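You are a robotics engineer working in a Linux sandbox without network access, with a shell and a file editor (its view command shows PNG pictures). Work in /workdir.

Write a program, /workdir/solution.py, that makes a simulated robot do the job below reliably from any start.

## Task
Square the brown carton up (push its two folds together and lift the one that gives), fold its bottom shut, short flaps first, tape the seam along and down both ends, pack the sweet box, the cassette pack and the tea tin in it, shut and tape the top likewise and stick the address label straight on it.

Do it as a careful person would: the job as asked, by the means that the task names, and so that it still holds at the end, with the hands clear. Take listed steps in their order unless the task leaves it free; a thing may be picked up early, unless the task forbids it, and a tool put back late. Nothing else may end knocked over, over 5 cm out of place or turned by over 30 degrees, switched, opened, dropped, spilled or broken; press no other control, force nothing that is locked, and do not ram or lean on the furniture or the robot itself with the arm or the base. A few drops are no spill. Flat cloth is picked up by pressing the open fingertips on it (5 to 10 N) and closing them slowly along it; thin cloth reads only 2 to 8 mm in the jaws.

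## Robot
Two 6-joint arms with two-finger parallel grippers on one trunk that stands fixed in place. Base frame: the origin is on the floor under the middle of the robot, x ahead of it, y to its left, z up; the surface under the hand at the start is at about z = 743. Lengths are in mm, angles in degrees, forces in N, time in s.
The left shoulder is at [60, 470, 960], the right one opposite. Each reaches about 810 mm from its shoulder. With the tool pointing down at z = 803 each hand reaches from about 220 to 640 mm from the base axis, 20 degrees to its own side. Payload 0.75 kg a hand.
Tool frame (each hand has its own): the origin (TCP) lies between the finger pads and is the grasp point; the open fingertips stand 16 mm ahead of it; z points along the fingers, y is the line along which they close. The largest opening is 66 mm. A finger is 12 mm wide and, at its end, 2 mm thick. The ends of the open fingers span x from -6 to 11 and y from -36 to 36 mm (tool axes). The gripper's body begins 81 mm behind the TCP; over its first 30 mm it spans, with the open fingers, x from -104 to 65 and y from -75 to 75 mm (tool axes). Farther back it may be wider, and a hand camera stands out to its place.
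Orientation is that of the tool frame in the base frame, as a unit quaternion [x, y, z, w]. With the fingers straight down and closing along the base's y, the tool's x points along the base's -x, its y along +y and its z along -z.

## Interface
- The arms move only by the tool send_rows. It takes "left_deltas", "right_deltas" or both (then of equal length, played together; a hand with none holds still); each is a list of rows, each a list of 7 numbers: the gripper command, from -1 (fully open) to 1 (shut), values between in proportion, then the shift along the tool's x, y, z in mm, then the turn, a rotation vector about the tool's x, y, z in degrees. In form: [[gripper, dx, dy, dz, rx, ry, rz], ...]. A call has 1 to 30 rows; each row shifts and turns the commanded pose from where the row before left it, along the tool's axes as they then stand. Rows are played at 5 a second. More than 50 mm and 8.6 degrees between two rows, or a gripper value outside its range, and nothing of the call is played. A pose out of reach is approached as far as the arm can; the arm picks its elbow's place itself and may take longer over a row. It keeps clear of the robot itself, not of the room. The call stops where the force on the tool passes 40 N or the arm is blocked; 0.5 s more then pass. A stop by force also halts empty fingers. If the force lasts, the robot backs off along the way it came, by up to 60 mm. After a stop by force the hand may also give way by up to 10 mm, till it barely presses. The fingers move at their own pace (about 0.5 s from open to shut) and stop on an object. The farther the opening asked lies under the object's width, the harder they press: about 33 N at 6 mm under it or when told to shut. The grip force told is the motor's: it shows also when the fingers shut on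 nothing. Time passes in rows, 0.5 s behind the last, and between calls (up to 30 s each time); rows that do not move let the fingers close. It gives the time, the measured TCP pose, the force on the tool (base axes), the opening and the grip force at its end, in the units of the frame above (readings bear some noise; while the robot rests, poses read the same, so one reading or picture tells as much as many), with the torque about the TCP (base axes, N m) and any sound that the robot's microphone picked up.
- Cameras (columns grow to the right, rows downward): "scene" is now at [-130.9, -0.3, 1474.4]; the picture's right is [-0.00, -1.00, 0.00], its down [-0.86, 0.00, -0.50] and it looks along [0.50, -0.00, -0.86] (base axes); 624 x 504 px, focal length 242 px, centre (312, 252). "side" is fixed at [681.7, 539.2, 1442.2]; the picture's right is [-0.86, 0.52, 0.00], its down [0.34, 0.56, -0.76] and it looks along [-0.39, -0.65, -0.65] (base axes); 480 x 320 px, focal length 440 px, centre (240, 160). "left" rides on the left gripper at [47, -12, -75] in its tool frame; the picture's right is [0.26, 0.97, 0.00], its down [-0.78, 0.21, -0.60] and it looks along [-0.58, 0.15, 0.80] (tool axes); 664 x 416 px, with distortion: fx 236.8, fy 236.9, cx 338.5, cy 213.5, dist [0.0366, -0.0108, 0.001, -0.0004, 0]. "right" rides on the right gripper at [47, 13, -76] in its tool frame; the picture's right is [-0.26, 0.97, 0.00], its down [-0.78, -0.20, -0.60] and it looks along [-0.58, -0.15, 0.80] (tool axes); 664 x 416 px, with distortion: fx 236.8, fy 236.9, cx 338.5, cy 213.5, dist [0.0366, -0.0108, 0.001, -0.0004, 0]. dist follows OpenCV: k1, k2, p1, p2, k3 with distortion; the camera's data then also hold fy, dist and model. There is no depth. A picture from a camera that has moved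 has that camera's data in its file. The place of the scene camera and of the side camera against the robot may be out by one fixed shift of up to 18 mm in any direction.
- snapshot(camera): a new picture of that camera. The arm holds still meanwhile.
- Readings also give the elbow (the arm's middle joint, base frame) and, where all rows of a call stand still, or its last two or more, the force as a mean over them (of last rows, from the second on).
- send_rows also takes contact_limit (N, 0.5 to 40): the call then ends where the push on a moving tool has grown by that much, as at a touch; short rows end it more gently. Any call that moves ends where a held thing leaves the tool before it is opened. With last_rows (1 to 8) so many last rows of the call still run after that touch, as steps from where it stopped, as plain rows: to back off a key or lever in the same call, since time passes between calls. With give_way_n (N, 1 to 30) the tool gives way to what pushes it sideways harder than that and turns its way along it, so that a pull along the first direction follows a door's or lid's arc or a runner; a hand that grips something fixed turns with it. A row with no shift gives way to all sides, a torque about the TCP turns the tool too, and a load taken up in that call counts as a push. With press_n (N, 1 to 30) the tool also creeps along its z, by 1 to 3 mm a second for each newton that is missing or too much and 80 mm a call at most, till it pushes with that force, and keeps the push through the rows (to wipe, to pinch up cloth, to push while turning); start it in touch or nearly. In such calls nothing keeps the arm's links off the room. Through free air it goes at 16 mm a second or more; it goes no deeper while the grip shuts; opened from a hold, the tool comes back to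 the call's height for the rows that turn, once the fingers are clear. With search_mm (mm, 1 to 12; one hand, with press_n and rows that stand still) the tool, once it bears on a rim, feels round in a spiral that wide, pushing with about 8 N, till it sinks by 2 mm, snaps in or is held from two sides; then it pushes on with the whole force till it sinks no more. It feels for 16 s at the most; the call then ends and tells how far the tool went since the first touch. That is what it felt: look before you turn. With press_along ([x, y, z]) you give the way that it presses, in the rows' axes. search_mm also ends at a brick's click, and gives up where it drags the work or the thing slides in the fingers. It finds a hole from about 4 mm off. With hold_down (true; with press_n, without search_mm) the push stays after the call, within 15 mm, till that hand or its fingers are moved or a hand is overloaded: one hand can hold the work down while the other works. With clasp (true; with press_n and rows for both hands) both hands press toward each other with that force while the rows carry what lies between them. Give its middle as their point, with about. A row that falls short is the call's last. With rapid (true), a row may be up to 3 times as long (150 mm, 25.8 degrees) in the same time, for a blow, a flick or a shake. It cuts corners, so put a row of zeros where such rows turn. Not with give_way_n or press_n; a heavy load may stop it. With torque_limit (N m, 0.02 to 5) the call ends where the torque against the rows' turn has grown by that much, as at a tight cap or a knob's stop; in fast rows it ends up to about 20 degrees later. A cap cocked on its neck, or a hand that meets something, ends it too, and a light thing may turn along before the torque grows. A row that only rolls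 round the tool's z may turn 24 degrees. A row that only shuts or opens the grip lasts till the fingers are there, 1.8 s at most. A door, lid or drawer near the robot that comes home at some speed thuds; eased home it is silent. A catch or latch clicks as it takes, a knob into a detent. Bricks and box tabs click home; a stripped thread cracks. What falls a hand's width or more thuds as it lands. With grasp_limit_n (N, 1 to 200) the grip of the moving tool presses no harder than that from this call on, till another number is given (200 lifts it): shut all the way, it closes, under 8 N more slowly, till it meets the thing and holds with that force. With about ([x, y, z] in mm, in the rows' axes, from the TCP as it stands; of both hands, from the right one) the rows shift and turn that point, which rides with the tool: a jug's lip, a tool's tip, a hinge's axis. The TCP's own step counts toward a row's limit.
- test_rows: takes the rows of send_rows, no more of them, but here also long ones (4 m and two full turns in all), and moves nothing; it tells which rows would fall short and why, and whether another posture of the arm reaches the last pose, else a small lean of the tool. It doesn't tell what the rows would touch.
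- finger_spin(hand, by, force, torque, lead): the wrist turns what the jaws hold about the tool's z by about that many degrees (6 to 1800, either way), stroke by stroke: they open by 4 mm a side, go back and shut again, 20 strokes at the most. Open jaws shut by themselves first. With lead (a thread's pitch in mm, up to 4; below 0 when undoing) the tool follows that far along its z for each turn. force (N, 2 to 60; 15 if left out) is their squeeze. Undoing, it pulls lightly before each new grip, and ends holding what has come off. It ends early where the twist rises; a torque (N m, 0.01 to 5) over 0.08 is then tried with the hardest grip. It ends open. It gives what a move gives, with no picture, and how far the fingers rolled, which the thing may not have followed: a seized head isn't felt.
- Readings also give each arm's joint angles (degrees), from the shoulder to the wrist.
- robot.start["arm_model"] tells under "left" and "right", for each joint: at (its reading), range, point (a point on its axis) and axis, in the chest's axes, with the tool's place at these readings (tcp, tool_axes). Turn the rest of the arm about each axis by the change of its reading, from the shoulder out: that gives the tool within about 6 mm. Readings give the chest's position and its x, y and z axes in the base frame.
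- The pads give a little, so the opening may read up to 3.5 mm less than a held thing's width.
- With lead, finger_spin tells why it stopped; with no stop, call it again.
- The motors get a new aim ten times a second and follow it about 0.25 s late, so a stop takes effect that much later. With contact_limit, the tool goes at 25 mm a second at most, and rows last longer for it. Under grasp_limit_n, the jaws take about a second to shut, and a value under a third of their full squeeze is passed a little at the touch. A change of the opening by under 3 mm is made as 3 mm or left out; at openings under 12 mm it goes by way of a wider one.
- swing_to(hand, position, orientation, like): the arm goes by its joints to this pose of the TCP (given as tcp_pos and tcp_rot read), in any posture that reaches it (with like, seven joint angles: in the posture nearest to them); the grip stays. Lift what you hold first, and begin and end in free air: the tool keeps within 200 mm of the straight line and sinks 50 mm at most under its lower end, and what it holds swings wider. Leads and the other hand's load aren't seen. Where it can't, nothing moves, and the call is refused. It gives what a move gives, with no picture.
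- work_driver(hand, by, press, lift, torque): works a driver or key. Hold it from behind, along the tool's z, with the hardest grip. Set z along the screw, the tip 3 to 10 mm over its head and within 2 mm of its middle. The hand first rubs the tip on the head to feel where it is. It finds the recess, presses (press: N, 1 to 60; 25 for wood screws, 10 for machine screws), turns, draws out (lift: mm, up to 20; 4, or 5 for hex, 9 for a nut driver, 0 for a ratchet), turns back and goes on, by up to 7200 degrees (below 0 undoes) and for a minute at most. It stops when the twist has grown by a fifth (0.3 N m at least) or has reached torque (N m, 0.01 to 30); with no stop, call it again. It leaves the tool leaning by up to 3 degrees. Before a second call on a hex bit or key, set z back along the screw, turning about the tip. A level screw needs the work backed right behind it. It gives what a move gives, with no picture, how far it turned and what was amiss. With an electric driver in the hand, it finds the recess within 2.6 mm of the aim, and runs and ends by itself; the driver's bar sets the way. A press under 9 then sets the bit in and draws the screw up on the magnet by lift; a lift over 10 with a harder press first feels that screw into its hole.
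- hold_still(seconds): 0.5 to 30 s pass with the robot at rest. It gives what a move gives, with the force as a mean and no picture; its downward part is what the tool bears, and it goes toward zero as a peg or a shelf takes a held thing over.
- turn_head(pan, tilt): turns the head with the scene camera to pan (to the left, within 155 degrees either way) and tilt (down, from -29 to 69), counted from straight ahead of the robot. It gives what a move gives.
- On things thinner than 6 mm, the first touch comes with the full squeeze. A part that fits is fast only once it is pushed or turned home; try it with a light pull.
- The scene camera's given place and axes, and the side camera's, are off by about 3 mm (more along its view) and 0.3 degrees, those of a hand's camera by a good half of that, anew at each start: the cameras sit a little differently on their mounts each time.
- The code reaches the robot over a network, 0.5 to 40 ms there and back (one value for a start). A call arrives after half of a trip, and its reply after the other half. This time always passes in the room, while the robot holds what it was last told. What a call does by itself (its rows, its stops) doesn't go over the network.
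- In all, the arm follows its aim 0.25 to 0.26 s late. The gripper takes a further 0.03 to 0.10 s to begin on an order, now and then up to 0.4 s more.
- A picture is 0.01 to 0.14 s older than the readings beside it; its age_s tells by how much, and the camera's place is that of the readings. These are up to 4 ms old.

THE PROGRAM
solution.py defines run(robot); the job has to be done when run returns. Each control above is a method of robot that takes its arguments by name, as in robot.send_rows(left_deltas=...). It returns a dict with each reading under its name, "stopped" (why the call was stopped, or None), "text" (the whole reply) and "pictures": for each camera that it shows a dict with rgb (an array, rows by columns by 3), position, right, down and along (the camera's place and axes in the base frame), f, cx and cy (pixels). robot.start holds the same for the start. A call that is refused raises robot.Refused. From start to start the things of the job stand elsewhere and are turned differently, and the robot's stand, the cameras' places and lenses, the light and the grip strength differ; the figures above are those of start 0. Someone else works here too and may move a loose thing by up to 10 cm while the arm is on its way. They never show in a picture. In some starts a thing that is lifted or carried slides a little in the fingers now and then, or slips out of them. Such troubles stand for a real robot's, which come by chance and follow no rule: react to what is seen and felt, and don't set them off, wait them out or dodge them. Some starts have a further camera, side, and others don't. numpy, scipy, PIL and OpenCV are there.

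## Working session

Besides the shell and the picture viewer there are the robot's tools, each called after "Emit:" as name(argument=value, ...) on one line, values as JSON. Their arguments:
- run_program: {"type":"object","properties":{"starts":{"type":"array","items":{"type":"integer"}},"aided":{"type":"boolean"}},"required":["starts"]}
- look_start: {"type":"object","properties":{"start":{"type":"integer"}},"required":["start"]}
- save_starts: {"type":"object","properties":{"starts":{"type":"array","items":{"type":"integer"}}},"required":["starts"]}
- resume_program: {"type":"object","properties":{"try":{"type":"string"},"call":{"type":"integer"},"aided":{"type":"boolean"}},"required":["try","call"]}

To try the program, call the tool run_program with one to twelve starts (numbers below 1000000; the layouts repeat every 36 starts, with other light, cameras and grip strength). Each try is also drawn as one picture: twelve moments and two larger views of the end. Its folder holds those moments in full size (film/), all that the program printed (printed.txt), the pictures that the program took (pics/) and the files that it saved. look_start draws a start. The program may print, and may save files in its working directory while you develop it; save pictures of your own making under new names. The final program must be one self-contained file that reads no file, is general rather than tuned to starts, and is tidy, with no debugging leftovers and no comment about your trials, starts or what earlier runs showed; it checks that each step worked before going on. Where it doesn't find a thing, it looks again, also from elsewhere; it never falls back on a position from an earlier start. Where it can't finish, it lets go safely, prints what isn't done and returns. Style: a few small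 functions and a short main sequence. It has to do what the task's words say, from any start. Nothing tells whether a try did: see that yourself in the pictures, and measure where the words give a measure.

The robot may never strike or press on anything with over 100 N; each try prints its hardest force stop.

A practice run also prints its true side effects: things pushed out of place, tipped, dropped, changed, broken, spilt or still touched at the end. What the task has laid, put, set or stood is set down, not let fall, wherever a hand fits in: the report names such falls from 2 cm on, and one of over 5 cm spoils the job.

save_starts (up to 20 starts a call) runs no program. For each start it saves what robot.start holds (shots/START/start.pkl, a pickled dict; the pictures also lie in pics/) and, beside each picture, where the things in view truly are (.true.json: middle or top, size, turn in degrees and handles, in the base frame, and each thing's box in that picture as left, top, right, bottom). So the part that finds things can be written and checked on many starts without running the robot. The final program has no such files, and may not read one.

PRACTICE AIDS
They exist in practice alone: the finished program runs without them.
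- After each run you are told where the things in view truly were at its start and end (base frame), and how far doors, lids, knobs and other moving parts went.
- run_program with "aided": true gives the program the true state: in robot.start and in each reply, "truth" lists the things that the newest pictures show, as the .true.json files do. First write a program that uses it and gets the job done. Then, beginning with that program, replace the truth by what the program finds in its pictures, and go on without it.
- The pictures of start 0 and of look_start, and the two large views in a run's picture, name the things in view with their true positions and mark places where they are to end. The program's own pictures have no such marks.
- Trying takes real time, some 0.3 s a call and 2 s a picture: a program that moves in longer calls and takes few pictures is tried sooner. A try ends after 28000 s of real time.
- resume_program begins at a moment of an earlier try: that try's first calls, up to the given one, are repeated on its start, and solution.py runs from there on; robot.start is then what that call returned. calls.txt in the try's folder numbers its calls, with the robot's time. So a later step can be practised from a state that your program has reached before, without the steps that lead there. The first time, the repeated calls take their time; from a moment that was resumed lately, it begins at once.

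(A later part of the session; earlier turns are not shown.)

```bash
cd /workdir && cat src/p4_arms.py src/p7_plan.py src/p9_main.py
```

```text
# ---------------------------------------------------------------- moving the arms

LAG = np.array([0.15, 0.47, 0.34, 0.14, 0.22, 0.19])    # how far each joint trails its command by friction, when unloaded
GIVE = np.array([0.39, 0.36, 0.2, 0.9, 0.25, 2.5])      # how far each gives way per N m
OWN_WEIGHT = 7.6 * UP, -136 * UP                        # what the arm has to lift of itself, and where in the tool frame
MARGIN = 25                                             # kept round the arms on free ways

# A pose of the tool, the force with which one of its points is to push, and the jaws' opening.
Aim = namedtuple("Aim", "T force point width", defaults=(ZERO, ZERO, None))
# What a hand holds, the tool's pose on it, its weight and, in the tool frame, balls that fill it, its middle and its top.
Load = namedtuple("Load", "name grip weight balls middle top")
NO_LOAD = Load(None, None, 0, np.zeros((0, 4)), ZERO, ZERO)


def load_of(name, grip):
    weight, body = (5, GUN_BALLS) if name == "tape gun" else (1, balls(3, *(CORNERS + UP) * GOODS[name] / 2 + UP * 12 * (CORNERS < 0)))
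    return Load(name, grip, weight, np.column_stack([apply(inv(grip), body[:, :3]), body[:, 3]]), apply(inv(grip), (20, 0, 29)), grip[2, :3])


class Arm:
    """An arm: where it is meant to be, and what its soft joints have to be told for that."""

    def __init__(self, hand, state, reading):
        self.hand, self.state, self.bias, self.load = hand, state, np.zeros(6), NO_LOAD
        self.width, self.exact = reading[hand + "_width"], False
        self.read(reading)
        self.meant, self.sent, self.sent_pose, self.way, self.force = self.joints, self.joints, self.told, np.zeros(6), ZERO

    def read(self, reading):
        self.joints = np.delete(np.array(reading[self.hand + "_joint angles"], float), 2)
        self.opening = reading[self.hand + "_width"]
        self.told = pose(reading[self.hand + "_tcp_pos"], Rotation.from_quat(reading[self.hand + "_tcp_rot"]).as_matrix())

    @property
    def q(self):
        return self.meant + self.state[self.hand]

    @property
    def aim(self):
        return forward(self.hand, self.q)

    @property
    def tool(self):
        """Where the tool truly is."""
        return forward(self.hand, self.joints + self.state[self.hand])

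    @property
    def excess(self):
        """How much higher the tool is than it is meant to be."""
        return np.clip((self.tool - self.aim)[2, 3], -9, 9)

    def posture(self, T):
        """The posture for a pose that is nearest to the present one."""
        options = [self.q + wrap(inverse(self.hand, T[None], bend)[0] - self.q) for bend in (1, -1)]
        return min(options, key=lambda q: norm(q - self.q) - 20 * min(leeway(q), 0))

    def balls(self, postures, width=None):
        return arm_balls(self.hand, postures, self.opening if width is None else width, self.load.balls)

    def command(self, q, force=ZERO, point=ZERO):
        """The joint command that takes the arm on to this posture, pushing with this force."""
        self.way = np.clip(self.way + (q - self.q) * 10, -1, 1)
        self.meant, self.force = q - self.state[self.hand], force
        sag = GIVE * (joint_torques(self.hand, q, *OWN_WEIGHT) + joint_torques(self.hand, q, UP * self.load.weight, self.load.middle))
        push, lag = GIVE * joint_torques(self.hand, q, force, point), (LAG + 0.42 * np.abs(sag)) * self.way
        return np.clip(self.meant + sag + push + lag + self.bias, LOWEST - 4, HIGHEST + 4)

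    def line(self, aim, count):
        """Commands and openings for a straight way in so many steps."""
        postures = inverse(self.hand, between(self.aim, aim.T, shares(count)), np.sign(self.q[4]))
        if leeway(postures) < -8 or np.abs(postures[0] - self.q).max() > 170:
            raise Failed(f"the {self.hand} arm does not reach")
        forces = self.force + np.outer(shares(count), aim.force - self.force)
        widths = np.linspace(self.width, self.width if aim.width is None else aim.width, count + 1)[1:]
        self.width = widths[-1]
        return [(self.command(q, force, aim.point), width) for q, force, width in zip(postures, forces, widths)]

    def row(self, sent, width):
        step = inv(self.sent_pose) @ forward(self.hand, sent)
        self.sent, self.sent_pose = sent, forward(self.hand, sent)
        return [float(v) for v in (np.clip(1 - width / 33, -1, 1), *step[:3, 3], *rotvec(step))]


def rows_needed(hand, a, b):
    return max(steps(forward(hand, a), forward(hand, b), 40, 6.5), int(np.abs(b - a).max() / 12) + 1)


def glide(a, b, step):
    """Postures from one to another, by about so many millimetres."""
    return a + np.outer(shares(int(np.abs((b - a) * [10, 10, 8, 4, 6, 4]).max() / step) + 1), b - a)


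def leeway(postures):
    """How near the joints come to their ends. The last degrees of a stretching elbow add little reach."""
    return min(((postures - LOWEST) / (1, 1, 2, 1, 1, 1)).min(), (HIGHEST - postures).min())


def dense(poses, length, angle):
    return np.concatenate([[poses[0]], *[between(A, B, shares(steps(A, B, length, angle))) for A, B in zip(poses, poses[1:])]])


class Arms:
    """Both arms, with straight moves and free ways round what obstacles() lists."""

    def __init__(self, robot, state, obstacles):
        self.robot, self.state, self.obstacles = robot, state, obstacles
        self.arm = {hand: Arm(hand, state, robot.start) for hand in SIDE}

    def __getitem__(self, hand):
        return self.arm[hand]

    def call(self, control, **arguments):
        """Gives why the call was stopped, where that does no harm."""
        try:
            reading = getattr(self.robot, control)(**arguments)
        except self.robot.Refused as refusal:
            raise Refused(str(refusal)) from None
        trouble = reading["stopped"] or next((key for key in reading if "out of reach" in key), None)
        for arm in self.arm.values():
            arm.read(reading)
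            if reading["stopped"] or trouble and arm.hand + "_deltas" in arguments:
                arm.sent, arm.sent_pose, arm.exact = arm.joints, arm.told, False
        emptied = [hand for hand in SIDE if trouble and "the held thing left" in trouble and (f"({hand} hand)" in trouble or hand == arguments.get("hand"))]
        if trouble and not emptied:
            raise Failed(trouble)
        for hand, arm in self.arm.items():
            if arm.load.name and (hand in emptied or arm.opening < arm.width + 2):
                name, arm.load = arm.load.name, NO_LOAD
                raise Lost(name)
        return trouble

    def play(self, commands, **options):
        """Send the hands' lists of joint commands and openings as rows."""
        moments, last = [], {hand: self[hand].sent for hand in commands}
        for moment in zip(*commands.values()):
            moment = dict(zip(commands, moment))
            count = max(rows_needed(hand, last[hand], sent) for hand, (sent, _) in moment.items())
            moments += [{hand: (last[hand] + share * (sent - last[hand]), width) for hand, (sent, width) in moment.items()}
                        for share in shares(count)]
            last = {hand: sent for hand, (sent, _) in moment.items()}
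        for i in range(0, len(moments), 30):
            rows = {hand + "_deltas": [self[hand].row(*m[hand]) for m in moments[i:i + 30]] for hand in commands}
            stop = self.call("send_rows", **rows, **options)
            if stop:
                done = i + int(re.search(r"\d+", stop)[0])
                return self.play({hand: [m[hand] for m in moments[max(done - 1, 1):]] for hand in commands})

    def move(self, step=30, **paths):
        """Move one hand or both in straight lines, by so many millimetres a row."""
        commands = {hand: [] for hand in paths}
        for moment in zip(*paths.values()):
            count = max(steps(self[hand].aim, aim.T, step, 2 + step / 6) for hand, aim in zip(paths, moment))
            for hand, aim in zip(paths, moment):
                commands[hand] += self[hand].line(aim, count)
        self.play(commands)

    def follow(self, paths, **legs):
        """Run these legs of the hands' paths, each by so many millimetres a row. The leg "near" ends in free air."""
        for leg, step in legs.items():
            moves = {hand: path[leg] for hand, path in paths.items() if leg in path}
            self.move(step, **moves)
            if leg == "near":
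                self.learn(*moves)

    def grip(self, hand, width, force=200):
        self[hand].width = width
        self.play({hand: [(self[hand].sent, width)] * 2}, grasp_limit_n=force)

    def ease(self, hand):
        """Stop pushing, and let go of what is pinched."""
        arm = self[hand]
        if not arm.load.name and arm.width > 10:
            arm.width = max(arm.width, 50)
        self.play({hand: [(arm.command(arm.joints + self.state[hand]), arm.width)]})

    def wait(self, seconds):
        self.call("hold_still", seconds=seconds)

    def learn(self, *hands):
        """In free air: make up from now on for what the joints fall short by."""
        for hand in hands:
            self[hand].bias += 0.2 * np.clip(self[hand].meant - self[hand].joints, -1.5, 1.5)

    def room(self, hand, postures, parts):
        """For each posture and ball of an arm, the distance to the parts and to the other arm."""
        other = self[OTHER[hand]]
        (middles, radii), (places, sizes) = self[hand].balls(postures), other.balls([other.q])
        room = np.minimum(distance(middles, parts), (norm(middles[:, :, None] - places[0]) - sizes).min(2))
        return room - radii, middles

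    def rate(self, hand, path, parts, load=NO_LOAD):
        """How well an arm can follow a path (below 0: not at all), and its postures on the way."""
        aims = [aim for leg in path.values() for aim in leg]
        ratings, poses = [], dense([aim.T for aim in aims], 40, 15)
        for bend in (1, -1):
            postures = inverse(hand, poses, bend)
            rating = min(leeway(postures), 12)
            if rating > -6:
                swing = np.abs(np.diff(postures[:, 3], prepend=postures[0, 3])).max()
                middles, radii = arm_balls(hand, postures, max(aim.width or 0 for aim in aims), load.balls)
                height = (middles[..., 2] - radii)[:, :BODY_BALLS].min() - self.state["table"][3]
                rating = min(rating, (distance(middles, parts) - radii - 5).min() / 2, height, (90 - swing) / 5, np.abs(postures[:, 4]).min() - 5)
            ratings.append((rating - np.abs(postures[:, 3]).max() / 100, postures))
        return max(ratings, key=first)

    def choose(self, hand, paths, parts, load=NO_LOAD):
        """The best of some paths, earlier ones being liked better: its rating, the postures on it and the path."""
        return best_of((*self.rate(hand, path, parts, load), path) for path in paths)

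    def route(self, hand, goal):
        """Postures through which an arm gets to the goal without touching anything."""
        arm, parts, random = self[hand], self.obstacles(), np.random.default_rng(0)
        end_room, end_places = self.room(hand, np.array([arm.q, goal]), parts)

        def clear(a, b, margin):
            postures = glide(a, b, 25)
            room, places = self.room(hand, postures, parts)
            needed = np.where(norm(places[:, None] - end_places) < 130, end_room - 4, margin).min(1)
            tops = forward(hand, postures)[:, 2, :3] @ arm.load.top
            return (room >= np.minimum(needed, margin)).all() and tops.min() > -0.25

        if clear(arm.q, goal, MARGIN):
            return [goal]
        for margin in (MARGIN, MARGIN / 3):
            shifts = [UP * 70, UP * 150, UP * 250, *random.normal((-40, 0, 130), 90, (8, 3))]
            outs, ins = ([end, *[q for q in (shifted(hand, end, s) for s in shifts) if clear(end, q, margin)]]
                         for end in (arm.q, goal))
            ways = [[a, b] for a in outs for b in ins]
            for _ in range(150):
                a, b = random.choice(outs), random.choice(ins)
                ways.append([a, np.clip(random.normal((a + b) / 2 - [0, 20, 0, 0, 0, 0], 25), LOWEST, HIGHEST), b])
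            for way in sorted(ways, key=lambda way: norm(np.diff([arm.q, *way, goal], axis=0)).sum()):
                if all(clear(a, b, margin) for a, b in zip(way, way[1:])):
                    return [*way, goal]
        raise Failed(f"the {hand} arm finds no free way")

    def jump(self, hand, sent):
        """Go to a nearby command by the joints. Unlike rows this gets through a straight wrist, and leaves no doubt where the command is."""
        arm, T = self[hand], forward(hand, sent)
        try:
            self.call("swing_to", hand=hand, position=T[:3, 3].tolist(), like=np.insert(sent, 2, 0).tolist(),
                      orientation=Rotation.from_matrix(T[:3, :3]).as_quat().tolist())
            arm.sent, arm.sent_pose, arm.exact = sent, T, True
        except Refused:
            self.play({hand: [(sent, arm.width)]})

    def swing(self, hand, goals, step=40):
        """Move an arm through some postures."""
        arm, rows = self[hand], []
        for a, b in zip([arm.q, *goals], goals):
            commands = [(arm.command(q), arm.width) for q in glide(a, b, step)]
            for straight, group in itertools.groupby(commands, lambda command: abs(command[0][4]) < 10):
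                if straight:
                    self.play({hand: rows})
                    rows = []
                    for sent, _ in list(group)[::-8][::-1]:
                        self.jump(hand, sent)
                else:
                    rows += group
        self.play({hand: rows})

    def travel(self, hand, goal, width=None):
        """Take an arm to a posture by a free way."""
        arm = self[hand]
        if width is not None and width < arm.width:
            self.grip(hand, width)
        self.swing(hand, self.route(hand, goal), 25 if arm.load.weight else 40)
        if not arm.exact:
            self.jump(hand, arm.sent)
        self.learn(hand)
        if width is not None and width > arm.width:
            self.grip(hand, width)


# ---------------------------------------------------------------- where to work


def lattice(low, high):
    return np.array(list(itertools.product(*(np.linspace(a, b, int((b - a) / 45) + 2) for a, b in zip(low, high)))))


# The room that the carton takes up when flat, while it is squared and rolled, when it stands, and with its flaps spread.
FLAT_ROOM = lattice((-112, -129, 0), (262, 129, 8))
SQUARING_ROOM = np.vstack([lattice((-112, -129, 0), (200, 129, 160)), lattice((200, -129, 0), (255, 129, 50)),
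                           apply(pose(X * -112, rot(Y * -45)), lattice((0, -129, 0), (0, 129, 155))), lattice((-END, -151, 120), (END, 151, 260))])
STANDING_ROOM = lattice((-END, -FLANK, 0), (END, FLANK, 260))
SPREAD_ROOM = lattice((-END, -155, 98), (END, 155, 150))
SHELF = np.array([(55, -85), (55, 80), (-50, 0)])      # the goods wait on the robot's plate, where both arms reach
SHELVED = block(pose(UP * PLATE_TOP), (-125, -105, 0), (110, 100, 70))
ASIDE = ("table", "carton", *GOODS)


def places_near(place, x, y, turns):
    """Places round the given one, the nearest first."""
    shifts = [shift + UP * turned for shift in grid(x, y, 25) for turned in turns]
    return [place[:3] + shift for shift in sorted(shifts, key=lambda shift: norm(shift * (1, 1, 4)))]


def best_place(places, ratings):
    """The place whose worst rating is best, and that rating. Early places need not be as good as late ones."""
    best = -20, places[0]
    for i, place in enumerate(places):
        needed, worst = best[0] + 0.5, 99
        for rating in ratings(place):
            worst = min(worst, rating)
            if worst < needed:
                break
        else:
            best = worst, place
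        if best[0] > (3 if i == 0 else 6 - i / 80):
            break
    return best


class Plan:
    """Where the tape gun and the label's feeder are to be, where the carton is squared and rolled, and where it is packed and taped."""

    def __init__(self, cell):
        self.cell, self.home, plans = cell, {name: cell.state[name] for name in ("tape gun", "feeder")}, []
        for back, aside in itertools.product((0, 34), (0, 60, 150)):
            cell.state.update(self.home, feeder=cell.place(cell.spot(self.home["feeder"]) @ pose(Y * back)))
            rating, gun = best_place(places_near(self.home["tape gun"][:3] - Y * aside, 250, 25 if aside else 150, range(-30, 46, 15)), self.gun_ratings)
            cell.state["tape gun"] = np.array([*gun, 0])
            squaring, self.square = best_place(places_near(np.array([380, -130, -90]), 125, 150, range(-14, 15, 7)), self.square_ratings)
            taping, tape = best_place(places_near(np.array([410, -110, -40]), 125, 175, range(-20, 31, 10)), self.tape_ratings)
            plans.append((min(rating, squaring, taping), gun, cell.state["feeder"], self.square, tape))
            if plans[-1][0] > 1.5:
                break
        cell.state.update({name: place.copy() for name, place in self.home.items()})
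        self.rating, self.gun, self.feeder, self.square, self.tape = max(plans, key=first)

    def rate(self, hand, paths, but=ASIDE, load=NO_LOAD, shelved=True):
        return self.cell.arms.choose(hand, paths, [SHELVED] * shelved + self.cell.obstacles(*but), load)[0]

    def clearance(self, room, poses, overhang, but=ASIDE):
        """Rates how freely something gets through these poses on the table."""
        points = apply(dense(poses, 40, 10), room)
        parts = [part for part in self.cell.obstacles(*but) if part is not PLATE or room is not FLAT_ROOM]
        parts.append(block(self.cell.frame("feeder") @ OFFERED, (-30, -45, -45), (30, 45, 0)))
        beyond = distance(points[:, room[:, 2] == 0] - UP * 12, self.cell.parts("table")).max(1)
        gaps = np.minimum(distance(points, parts).min(1) - 8, overhang - beyond) / 2
        return gaps[-1] if gaps.min() > gaps[0] - 1 else gaps.min()

    def gun_ratings(self, place):
        home, G, but = self.cell.frame("tape gun"), self.cell.spot(place), ("table", "tape gun", *GOODS)
        yield self.rate("right", [{"at": [Aim(G @ GUN_GRIP, width=56)]}], but)
        if steps(home, G, 1, 1) > 1:
            yield self.clearance(np.vstack([lattice((-153, -28, 0), (-20, -7, 43)), lattice((-20, -55, 0), (153, 55, 55))]), [home, G], 20, but)
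            yield self.rate("right", shove_paths(home, G), but)

    def square_ratings(self, place):
        start, F = self.cell.spot(self.cell.state["carton"]), self.cell.spot(place)
        halfway = unturned(start, F)
        yield min(self.clearance(SQUARING_ROOM, [F], 90), self.clearance(STANDING_ROOM, [F], 25))
        yield self.clearance(FLAT_ROOM, [start, halfway, F], 85) + 4
        for hand in SIDE:
            yield self.rate(hand, tuck_paths(raised(F, STAND), hand, 0))
            yield self.rate(hand, roll_paths(raised(F, STAND), F, True, hand))
            yield self.rate(hand, roll_paths(F @ pose((20, 0, FLANK), rot(X * 90)), F, False, hand))
            yield self.rate(hand, square_paths(F, hand))
            yield self.rate(hand, drag_paths(halfway, F, hand))
        yield self.rate("right", drag_paths(start, halfway, "right", True))

    def tape_ratings(self, place):
        start, F = self.cell.spot(self.square), self.cell.spot(place)
        B, low = raised(F, STAND), raised(F, LID)
        yield self.clearance(STANDING_ROOM, [start, F], 25)
        yield self.clearance(np.vstack([STANDING_ROOM, SPREAD_ROOM]), [F], 25)
        for T, turned in itertools.product((B, low), (-4, 4)):
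            yield self.rate("right", [tape_path(T @ turn(UP * turned), GUN_HELD)], (*ASIDE, "tape gun"), load_of("tape gun", GUN_HELD), T is B)
        for hand in SIDE:
            yield min(self.rate(hand, fold_paths(B, hand, np.zeros(4))), self.rate(hand, fold_paths(low, hand, np.array([-60, 90, 40, 90]))))
            yield min(self.rate(hand, shut_paths(low, hand, [-60] * 4)), self.rate(hand, flare_paths(low, hand, 0)))
            yield self.rate(hand, slide_paths([raised(start, LID), low], hand))
        yield min(self.rate("left", [hold_path(T)]) for T in (B, low))
        for name in GOODS:
            yield self.rate("right", (pack_path(low, name, grip) for grip in packing_grips(name)))

    def labelling(self, B):
        """The best way to label the carton at B: its rating, the grip, the hands that lay and press, and the label's pose on it."""
        arms, parts = self.cell.arms, self.cell.obstacles("table", "carton")
        box, low_box = (block(B, (-END, -FLANK, -LID), (END, FLANK, top)) for top in (LID, LID - 16))
        places = [pose((0, 36 * side, LID), rot(UP * turned)) for side in (-1, 1) for turned in (-90, 90)]

        def rated(R, hands):
            peeling = arms.rate(hands[0], peel_path(self.cell.frame("feeder"), R), [box, *self.cell.obstacles(*ASIDE, "feeder")])[0]
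            laying, L = max(((arms.rate(hands[0], lay_path(B @ L, R), [low_box, *parts])[0], L) for L in places), key=first)
            pressing = arms.choose(hands[1], smooth_paths(B @ L), parts)[0] if min(peeling, laying) > -6 else -6
            return min(peeling, laying, pressing), R, hands, L

        return best_of(itertools.starmap(rated, itertools.product(label_grips(), itertools.permutations(SIDE))), 4)

    def label_ratings(self, place):
        start, F = self.cell.spot(self.cell.state["carton"]), self.cell.spot(place)
        if steps(start, F, 1, 1) > 1:
            yield self.clearance(STANDING_ROOM, [start, F], 10)
            yield min(self.rate(hand, slide_paths([raised(start, LID), raised(F, LID)], hand)) for hand in SIDE)
        yield 3 * self.labelling(raised(F, LID))[0]

    def label_place(self):
        return best_place(places_near(self.cell.state["carton"], 50, 225, [0])[::2], self.label_ratings)[1]
# ---------------------------------------------------------------- the job


def sequence(job):
    """The steps in their order: what each is for, and how it is done."""
    yield "finding the things", job.cell.survey
    plan = Plan(job.cell)
    for _ in range(len(GOODS) + 1):
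        yield "making room", job.shelve
    yield "making room", job.shove_gun, plan.gun
    yield "making room", job.nudge_feeder, plan.feeder
    yield "making room", job.drag, plan.square
    yield "squaring the carton", job.square
    yield "standing it up", job.roll, plan.square, False
    yield "shutting its bottom", job.tuck, plan.square
    yield "taping its bottom", job.tape, plan.tape, plan.gun
    yield "turning it over", job.slide, plan.square
    yield "turning it over", job.roll, plan.square, True
    yield "spreading its flaps", job.bend, plan.tape, flare_paths, LONG, -60
    for name in GOODS:
        yield f"packing the {name}", job.pack, plan.tape, name
    yield "shutting its top", job.bend, plan.tape, shut_paths, [*SHORT, FAR], (88, 88, 40)
    yield "taping its top", job.tape, plan.tape, plan.gun
    yield "putting the tape gun back", job.shove_gun, plan.home["tape gun"]
    yield "labelling it", job.slide, plan.label_place()
    yield "labelling it", job.label, plan
    yield "labelling it", job.check_label
    yield "taking the hands away", job.park, *SIDE


def run(robot):
    job = Job(robot)
    for purpose, *step in sequence(job):
        try:
            job.attempt(SIDE, *step)
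        except Flawed as flaw:
            print(f"Not done well: {purpose} ({flaw}).")
        except Failed as failure:
            print(f"Not done: {purpose}, and all that follows it ({failure}).")
            return
```

```bash
cd /workdir && cat src/p8_steps.py
```

```text
# ---------------------------------------------------------------- the steps of the job


def moved(path, shift):
    return {leg: [aim._replace(T=shift @ aim.T) for aim in aims] for leg, aims in path.items()}


def both(paths, hands=SIDE):
    """The same kind of path for either hand."""
    return {hand: lambda T, hand=hand: paths(T, hand) for hand in hands}


class Job:
    def __init__(self, robot):
        self.cell = Cell(robot)
        self.arms, self.state = self.cell.arms, self.cell.state

    def reach(self, hand, paths, but, above=0, alone=False):
        """Choose a path and take the hand to its start, or so high above it. If it works alone, the other one makes way."""
        rating, postures, path = self.arms.choose(hand, paths, self.cell.obstacles("table", *but), self.arms[hand].load)
        if rating < -6:
            raise Failed(f"the {hand} hand does not get at the {but[0]}")
        if alone and self.arms.room(hand, postures, [])[0].min() < MARGIN:
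            self.park(OTHER[hand])
        self.arms.travel(hand, shifted(hand, postures[0], UP * above), next(iter(path.values()))[0].width)
        return path

    def approach(self, name, above=0, **ways):
        """Take the hands to a thing and look at it from there. Each way gives a hand's paths for a pose of the thing."""
        for _ in range(3):
            before, paths = self.cell.frame(name), {}
            for hand, way in ways.items():
                paths[hand] = self.reach(hand, way(before), [name], above, not (paths or self.arms[OTHER[hand]].force.any()))
            self.cell.locate(name, *ways)
            if steps(before, self.cell.frame(name), 12, 5) == 1:
                return {hand: moved(path, self.cell.frame(name) @ inv(before)) for hand, path in paths.items()}
        raise Failed(f"the {name} is not where it was seen")

    def ground(self, paths):
        """Feel for what lies under the fingertips. Gives the paths shifted to the height at which each hand meets it."""
        self.arms.follow(paths, near=10, feel=5)
        return {hand: moved(path, pose(UP * self.arms[hand].excess)) for hand, path in paths.items()}

    def expect(self, name, place, length=15, angle=6):
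        """Check that a thing has come to lie where it was taken."""
        self.state[name] = np.array((*place, 0)[:4], float)
        self.cell.locate(name, *SIDE)
        return steps(self.cell.spot(place), self.cell.spot(self.state[name]), length, angle) == 1

    def rise(self, hand, shift=UP * 80, step=20):
        self.arms.swing(hand, [shifted(hand, self.arms[hand].q, shift * share) for share in (0.4, 1)], step)

    def sink(self, hand, T, way=UP):
        posture = self.arms[hand].posture(T)
        self.arms.swing(hand, [shifted(hand, posture, way * height) for height in (60, 30, 0)], 12)

    def park(self, *hands):
        for hand in hands:
            self.arms.travel(hand, PARK)

    def feel(self, hand):
        """Look how a hand holds its load."""
        self.cell.locate_held(hand)
        return self.arms[hand].load.grip

    def pick(self, hand, name, grip):
        """Lift a thing. The tape gun is held loosely at first, so that its handle comes to lean on the gripper."""
        top, *_, bottom = self.approach(name, 15 if name in GOODS else 70, **{hand: lambda T: pick_paths(name, T, grip)})[hand]["at"]
        way = (top.T - bottom.T)[:3, 3] / (top.T - bottom.T)[2, 3]
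        self.sink(hand, bottom.T, way)
        self.arms.grip(hand, GOODS[name][1] - 15 if name in GOODS else 0, 12)
        self.arms[hand].load = load_of(name, grip if name in GOODS else GUN_HELD)
        self.rise(hand, way * 100, 15)
        if name not in GOODS:
            self.arms.grip(hand, 0)

    def put(self, hand, place):
        """Set down what a hand holds."""
        arm = self.arms[hand]
        name, grip = arm.load[:2]

        def resting(grip):
            return self.cell.spot(place) @ (pose(grip[:3, 3], GUN_GRIP[:3, :3]) if name == "tape gun" else grip)

        self.reach(hand, [{"at": [Aim(resting(grip))]}], [name], 65)
        self.sink(hand, raised(resting(self.feel(hand)), -1))
        arm.load, self.state[name], self.cell.toppled[name] = NO_LOAD, np.array((*place, 0)[:4], float), None
        self.arms.grip(hand, jaws_for(name))
        self.rise(hand)
        self.cell.locate(name, hand)

    def shelving(self, name, spot):
        """The best way to take one of the goods to a spot on the plate: its rating, the hand, the grip and the place."""
        cell, arms = self.cell, self.arms

        def rated(hold, hand, azimuth):
            grip, parts = goods_grip(name, azimuth, *hold), cell.obstacles("table", name)
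            places = [(*spot, turned, PLATE_TOP - self.state["table"][3]) for turned in (0, 180, 30, -30, 150, 210)]
            aims = [Aim(raised(cell.spot(place), 12) @ grip, width=66) for place in places]
            putting, place = best_of((arms.rate(hand, {"at": [aim]}, parts, load_of(name, grip))[0], place) for aim, place in zip(aims, places))
            return min(putting, arms.choose(hand, pick_paths(name, cell.frame(name), grip), parts)[0]), name, hand, grip, place

        holds = [[55], [62]] if cell.toppled.get(name) else [[0], [20], [-20], [35], [-35], [38, 0.2], [-30, -0.2]]
        return best_of(itertools.starmap(rated, itertools.product(holds, SIDE, (0, 180))), 6)

    def shelve(self):
        """Move one of the goods to a free spot on the plate: of those that are not there yet, the one that is easiest to get at."""
        places = {name: self.state[name][:2] for name in GOODS if name in self.state}
        waiting = [name for name, place in places.items() if norm(SHELF - place).min() > 30 or self.cell.toppled.get(name)]

        def free_spot(name):
            return max(SHELF, key=lambda spot: min([70, *[norm(places[other] - spot) for other in places if other != name]]))

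        if waiting:
            _, name, hand, grip, place = max((self.shelving(name, free_spot(name)) for name in waiting), key=first)
            self.park(OTHER[hand])
            self.pick(hand, name, grip)
            self.put(hand, place)

    def handle_gun(self, ways, force=200):
        paths = self.approach("tape gun", right=ways)
        self.arms.follow(paths, touch=10)
        self.arms.grip("right", 0, force)
        self.arms.follow(paths, carry=12)
        self.arms.grip("right", 56)
        self.arms.follow(paths, leave=15)

    def shove_gun(self, place):
        """Get the tape gun to lie flat at a place, unless it does."""
        cell = self.cell
        if cell.toppled.get("tape gun"):
            self.handle_gun(lambda G: righting_paths(G, *cell.toppled["tape gun"]), 20)
            self.rise("right")
            self.recover("tape gun", ["right"])
        if cell.toppled.get("tape gun"):
            raise Failed("the tape gun does not lie flat")
        if steps(cell.frame("tape gun"), cell.spot(place), 18, 9) > 1:
            self.handle_gun(lambda G: shove_paths(G, cell.spot(place)))
            if not self.expect("tape gun", place, 18, 9):
                raise Failed("the tape gun is not in place")

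    def nudge_feeder(self, place):
        def ways(F):
            return nudge_paths(F, min((inv(F) @ self.cell.spot(place))[1, 3], 35))

        if norm(place - self.state["feeder"]) > 15:
            hand = max(SIDE, key=lambda hand: self.arms.choose(hand, ways(self.cell.frame("feeder")), TRUNK)[0])
            self.arms.follow(self.approach("feeder", **{hand: ways}), touch=12, carry=5, leave=15)
            self.expect("feeder", place)

    def drag(self, place):
        """Draw the flat carton to where it can be squared, and turn it there."""
        goal = self.cell.spot(place)
        for _ in range(4):
            if steps(self.floor(), goal, 14, 5) == 1:
                return
            halfway = unturned(self.floor(), goal)
            hands, end = (["right"], halfway) if steps(self.floor(), halfway, 30, 1) > 1 else (SIDE, goal)
            beyond = end @ turn(UP * 3 * np.sign(round(rotvec(inv(self.floor()) @ end)[2])))
            paths = self.approach("carton", **both(lambda _, hand: drag_paths(self.floor(), beyond, hand, end is halfway), hands))
            self.arms.follow(self.ground(paths), carry=8, leave=15)
            self.expect("carton", (*end[:2, 3], heading(end[:3, 0])))
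        if steps(self.floor(), goal, 25, 8) > 1:
            raise Failed("the carton does not follow the fingers")

    def floor(self):
        return self.cell.spot(self.state["carton"])

    def square(self):
        arms, state = self.arms, self.state

        def span():
            return norm(np.subtract(*[apply(arms[hand].tool, paths[hand]["pop"][0].point) for hand in SIDE]))

        for grasp in ((14, 13), (14, 15), (17, 11), (17, 14)):
            paths = self.ground(self.approach("carton", **both(lambda _, hand: square_paths(self.floor(), hand, *grasp, state["square"][0]))))
            arms.follow(paths, touch=6)
            flat = span()
            arms.follow(paths, pop=8, start=10)
            if span() < flat - 9 or state["square"][0] > 15:
                break
            arms.move(10, **{hand: (path["near"] + path["touch"] + path["start"])[::-1] for hand, path in paths.items()})
        else:
            raise Failed("neither fold gives")
        state["square"][0] = 89
        arms.follow(paths, lift=12, press=4, leave=20, over=10)
        arms.wait(8)
        arms.follow(paths, back=10)
        self.cell.locate("carton", *SIDE)
        if abs(state["square"][0] - 90) > 12:
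            raise Failed("the carton does not stay square")

    def roll(self, place, flipped):
        """Stand the carton up, with its bottom up or flipped."""
        stances = STANCES[STANCES.index((self.cell.lying, self.cell.flipped)):STANCES.index((False, flipped)) + 1]
        paths = self.approach("carton", **both(lambda B, hand: roll_paths(B, self.cell.spot(place), flipped, hand)))
        self.arms.follow(paths, touch=12, carry=22, leave=12)
        self.state.update(carton=np.array([*place, 0.0]), flaps=np.zeros(4))
        if not self.cell.rolled(stances):
            raise Failed("the carton does not turn with the hands")

    def slide(self, place):
        """Take the standing carton to a place, unless it is there."""
        goal = self.cell.spot(place)
        for _ in range(3):
            if steps(self.floor(), goal, 17, 6) > 1:
                paths = self.approach("carton", **both(lambda B, hand: slide_paths([B, goal @ inv(self.floor()) @ B], hand)))
                self.arms.follow(paths, touch=12, carry=20, leave=12)
                self.expect("carton", place)
        if steps(self.floor(), goal, 35, 12) > 1:
            raise Failed("the carton does not follow the hands")

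    def check_flaps(self, flaps, angles, share):
        before = self.state["flaps"].copy()
        self.state["flaps"][flaps] = angles
        self.cell.locate("carton", *SIDE)
        self.cell.track_flaps(self.cell.views, before)
        if (self.state["flaps"][flaps] / angles).min() < share:
            raise Failed("the flaps do not stay folded")

    def fold(self, ways):
        """Both hands fold some flaps and hold them for the card to set."""
        paths = self.approach("carton", **both(lambda B, hand: ways(B, hand, self.state["flaps"])))
        self.arms.follow(paths, fold=10)
        self.arms.wait(3)
        return paths

    def tuck(self, place):
        """Fold the short flaps so far in that they stay level. Otherwise the long ones jam on them."""
        self.slide(place)
        self.arms.follow(self.fold(tuck_paths), leave=15)
        self.state["flaps"][SHORT] = 90
        self.cell.locate("carton", *SIDE)
        self.state["flaps"][SHORT] = angles = [self.cell.tucked_angle(flap) for flap in SHORT]
        if min(angles) < 80:
            raise Flawed("the short flaps are not level") if min(angles) > 70 else Failed("the short flaps do not stay folded")

    def bend(self, place, ways, flaps, angles):
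        """Fold some flaps so that they come to rest at about these angles."""
        self.slide(place)
        self.arms.follow(self.fold(ways), leave=15)
        self.check_flaps(flaps, angles, 0.6)

    def shut(self):
        """Fold the long flaps. The left hand takes both of them over and stays on the seam."""
        if not self.cell.taped:
            self.arms.move(15, left=self.fold(fold_paths)["left"]["leave"])
            self.check_flaps(LONG, (88, 45), 0.5)
        self.arms.follow(self.approach("carton", left=lambda B: [hold_path(B)]), hold=10)
        self.rise("right")
        self.check_flaps(LONG, 88, 0.85)

    def bring(self, name, grip, path):
        """The right hand fetches a thing to the start of its path on the carton. Gives that path for the thing as it is held."""
        self.pick("right", name, grip)
        self.approach("carton", right=lambda B: [path(B, self.arms["right"].load.grip)])
        return path(self.cell.frame("carton"), self.feel("right"))

    def tape(self, place, rest):
        """Shut the long flaps, run the gun up one end, along the seam and down the other end, and lay it down."""
        cell, self.state["flaps"][LONG] = self.cell, np.minimum(self.state["flaps"][LONG], 48)
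        self.slide(place)
        self.shut()
        paths = {"right": self.attempt(["right"], self.fetch_gun, rest), "left": hold_path(cell.frame("carton"))}
        self.arms.follow(paths, press=10, near=10, up=5, aside=12, along=7)
        self.arms.follow({"right": moved(paths["right"], pose(UP * -max(self.arms["right"].excess, 0)))}, down=4, cut=8)
        self.attempt(["right"], self.return_gun, rest)
        self.rise("left")
        cell.taped, self.state["square"][0] = True, 90
        self.approach("carton", **both(look_paths))
        gaps = cell.tape_gaps()
        cell.taped = (gaps < END).sum() < 85
        if len(gaps):
            raise Flawed("the tape has gaps") if cell.taped else Failed("the tape does not stick")

    def fetch_gun(self, rest):
        self.shove_gun(rest)
        return self.bring("tape gun", GUN_GRIP, tape_path)

    def return_gun(self, rest):
        if self.arms["right"].load.name:
            self.put("right", rest)
        self.shove_gun(rest)

    def pack(self, place, name):
        arms, cell = self.arms, self.cell
        if not self.packed(name):
            self.shelve()
            self.slide(place)
            self.park("left")
            B, parts = cell.frame("carton"), cell.obstacles("table", "carton")
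            _, grip = best_of((arms.rate("right", pack_path(B, name, grip), parts)[0], grip) for grip in packing_grips(name))
            paths = {"right": self.bring(name, grip, lambda B, grip: pack_path(B, name, grip))}
            arms.follow(paths, lower=12)
            T, arms["right"].load = cell.frame(name), NO_LOAD
            self.state[name] = np.array([*T[:2, 3], heading(T[:3, 0]), 8])
            arms.grip("right", GOODS[name][1] + 8)
            arms.follow(paths, leave=20)
            cell.locate(name, "right")
        if not self.packed(name):
            raise Lost(name)
        del self.state[name]

    def packed(self, name):
        return (np.abs(apply(inv(self.cell.frame("carton")), self.cell.frame(name)[:3, 3]))[:2] < HINGE).all()

    def label(self, plan):
        """One hand peels the label and lays it on a long flap; the other one presses it on."""
        arms, cell = self.arms, self.cell
        _, R, (hand, other), L = plan.labelling(cell.frame("carton"))
        paths = self.approach("feeder", **{hand: lambda F: [peel_path(F, R)]})
        arms.follow(paths, near=6, touch=6)
        arms.grip(hand, 0)
        arms.follow(paths, lift=6)
        paths = self.approach("carton", **{hand: lambda B: [lay_path(B @ L, R)]})
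        self.state["label"] = cell.place(cell.frame("feeder") @ OFFERED)
        if cell.score(cell.views, "label")[0] > 0.4:
            raise Failed("the label stays on its feeder")
        self.state["label"] = cell.place(cell.frame("carton") @ L)
        arms.follow(paths, lay=7)
        paths[other] = self.reach(other, smooth_paths(cell.frame("label")), ["carton"])
        arms.follow(paths, press=8, leave=6, dab=8)

    def check_label(self):
        self.approach("carton", **both(look_paths))
        found = self.cell.track(self.cell.views, "label") > 0.25
        if not (found and self.packed("label") and abs(wrap(self.state["label"][2] - self.state["carton"][2], 90)) < 6):
            raise Failed("the label is not straight on the carton")

    def recover(self, name, hands):
        """Look all over for a lost thing, from more and more sides, and closely where it seems to be."""
        cell, hands = self.cell, [hand for hand in hands if not self.arms[hand].load.name]
        expected = self.state[name], cell.toppled.get(name)
        for posture, scout in zip([PARK, *SURVEY[[0, 3, 3, 5]]], itertools.cycle(hands[::-1])):
            with contextlib.suppress(Failed):
                self.arms.travel(scout, posture, 66)
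            views = [cell.snap(camera) for camera in ("scene", *hands)]
            if cell.seek(views, name) < 0.25:
                continue
            place = cell.frame(name)[:3, 3]
            hand = min(hands, key=lambda hand: norm(place - SHOULDER[hand]))
            for azimuth in heading(place - SHOULDER[hand]) + np.array([-50, 50]):
                with contextlib.suppress(Failed):
                    self.reach(hand, glance_paths(place, azimuth), ["table"])
                    views.append(cell.snap(hand))
            if cell.seek(views, name) > 0.5:
                return
        self.state[name], cell.toppled[name] = expected
        raise Failed(f"the {name} is not to be found")

    def let_go(self, hands):
        """Get the hands clear and put back what they hold, as far as that goes."""
        def put_back(hand):
            if self.arms[hand].load.name:
                self.put(hand, self.state[self.arms[hand].load.name])

        for action, hand in itertools.product((self.arms.ease, self.rise, put_back, self.park), hands):
            with contextlib.suppress(Failed):
                action(hand)

    def attempt(self, hands, step, *arguments):
        """Try a step a few times. After a failure these hands get clear, and what is lost is looked for."""
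        for tries_left in (3, 2, 1, 0):
            try:
                return step(*arguments)
            except Failed as failure:
                self.let_go(hands)
                if not tries_left:
                    raise
                if isinstance(failure, Lost):
                    self.recover(failure.name, hands)
```

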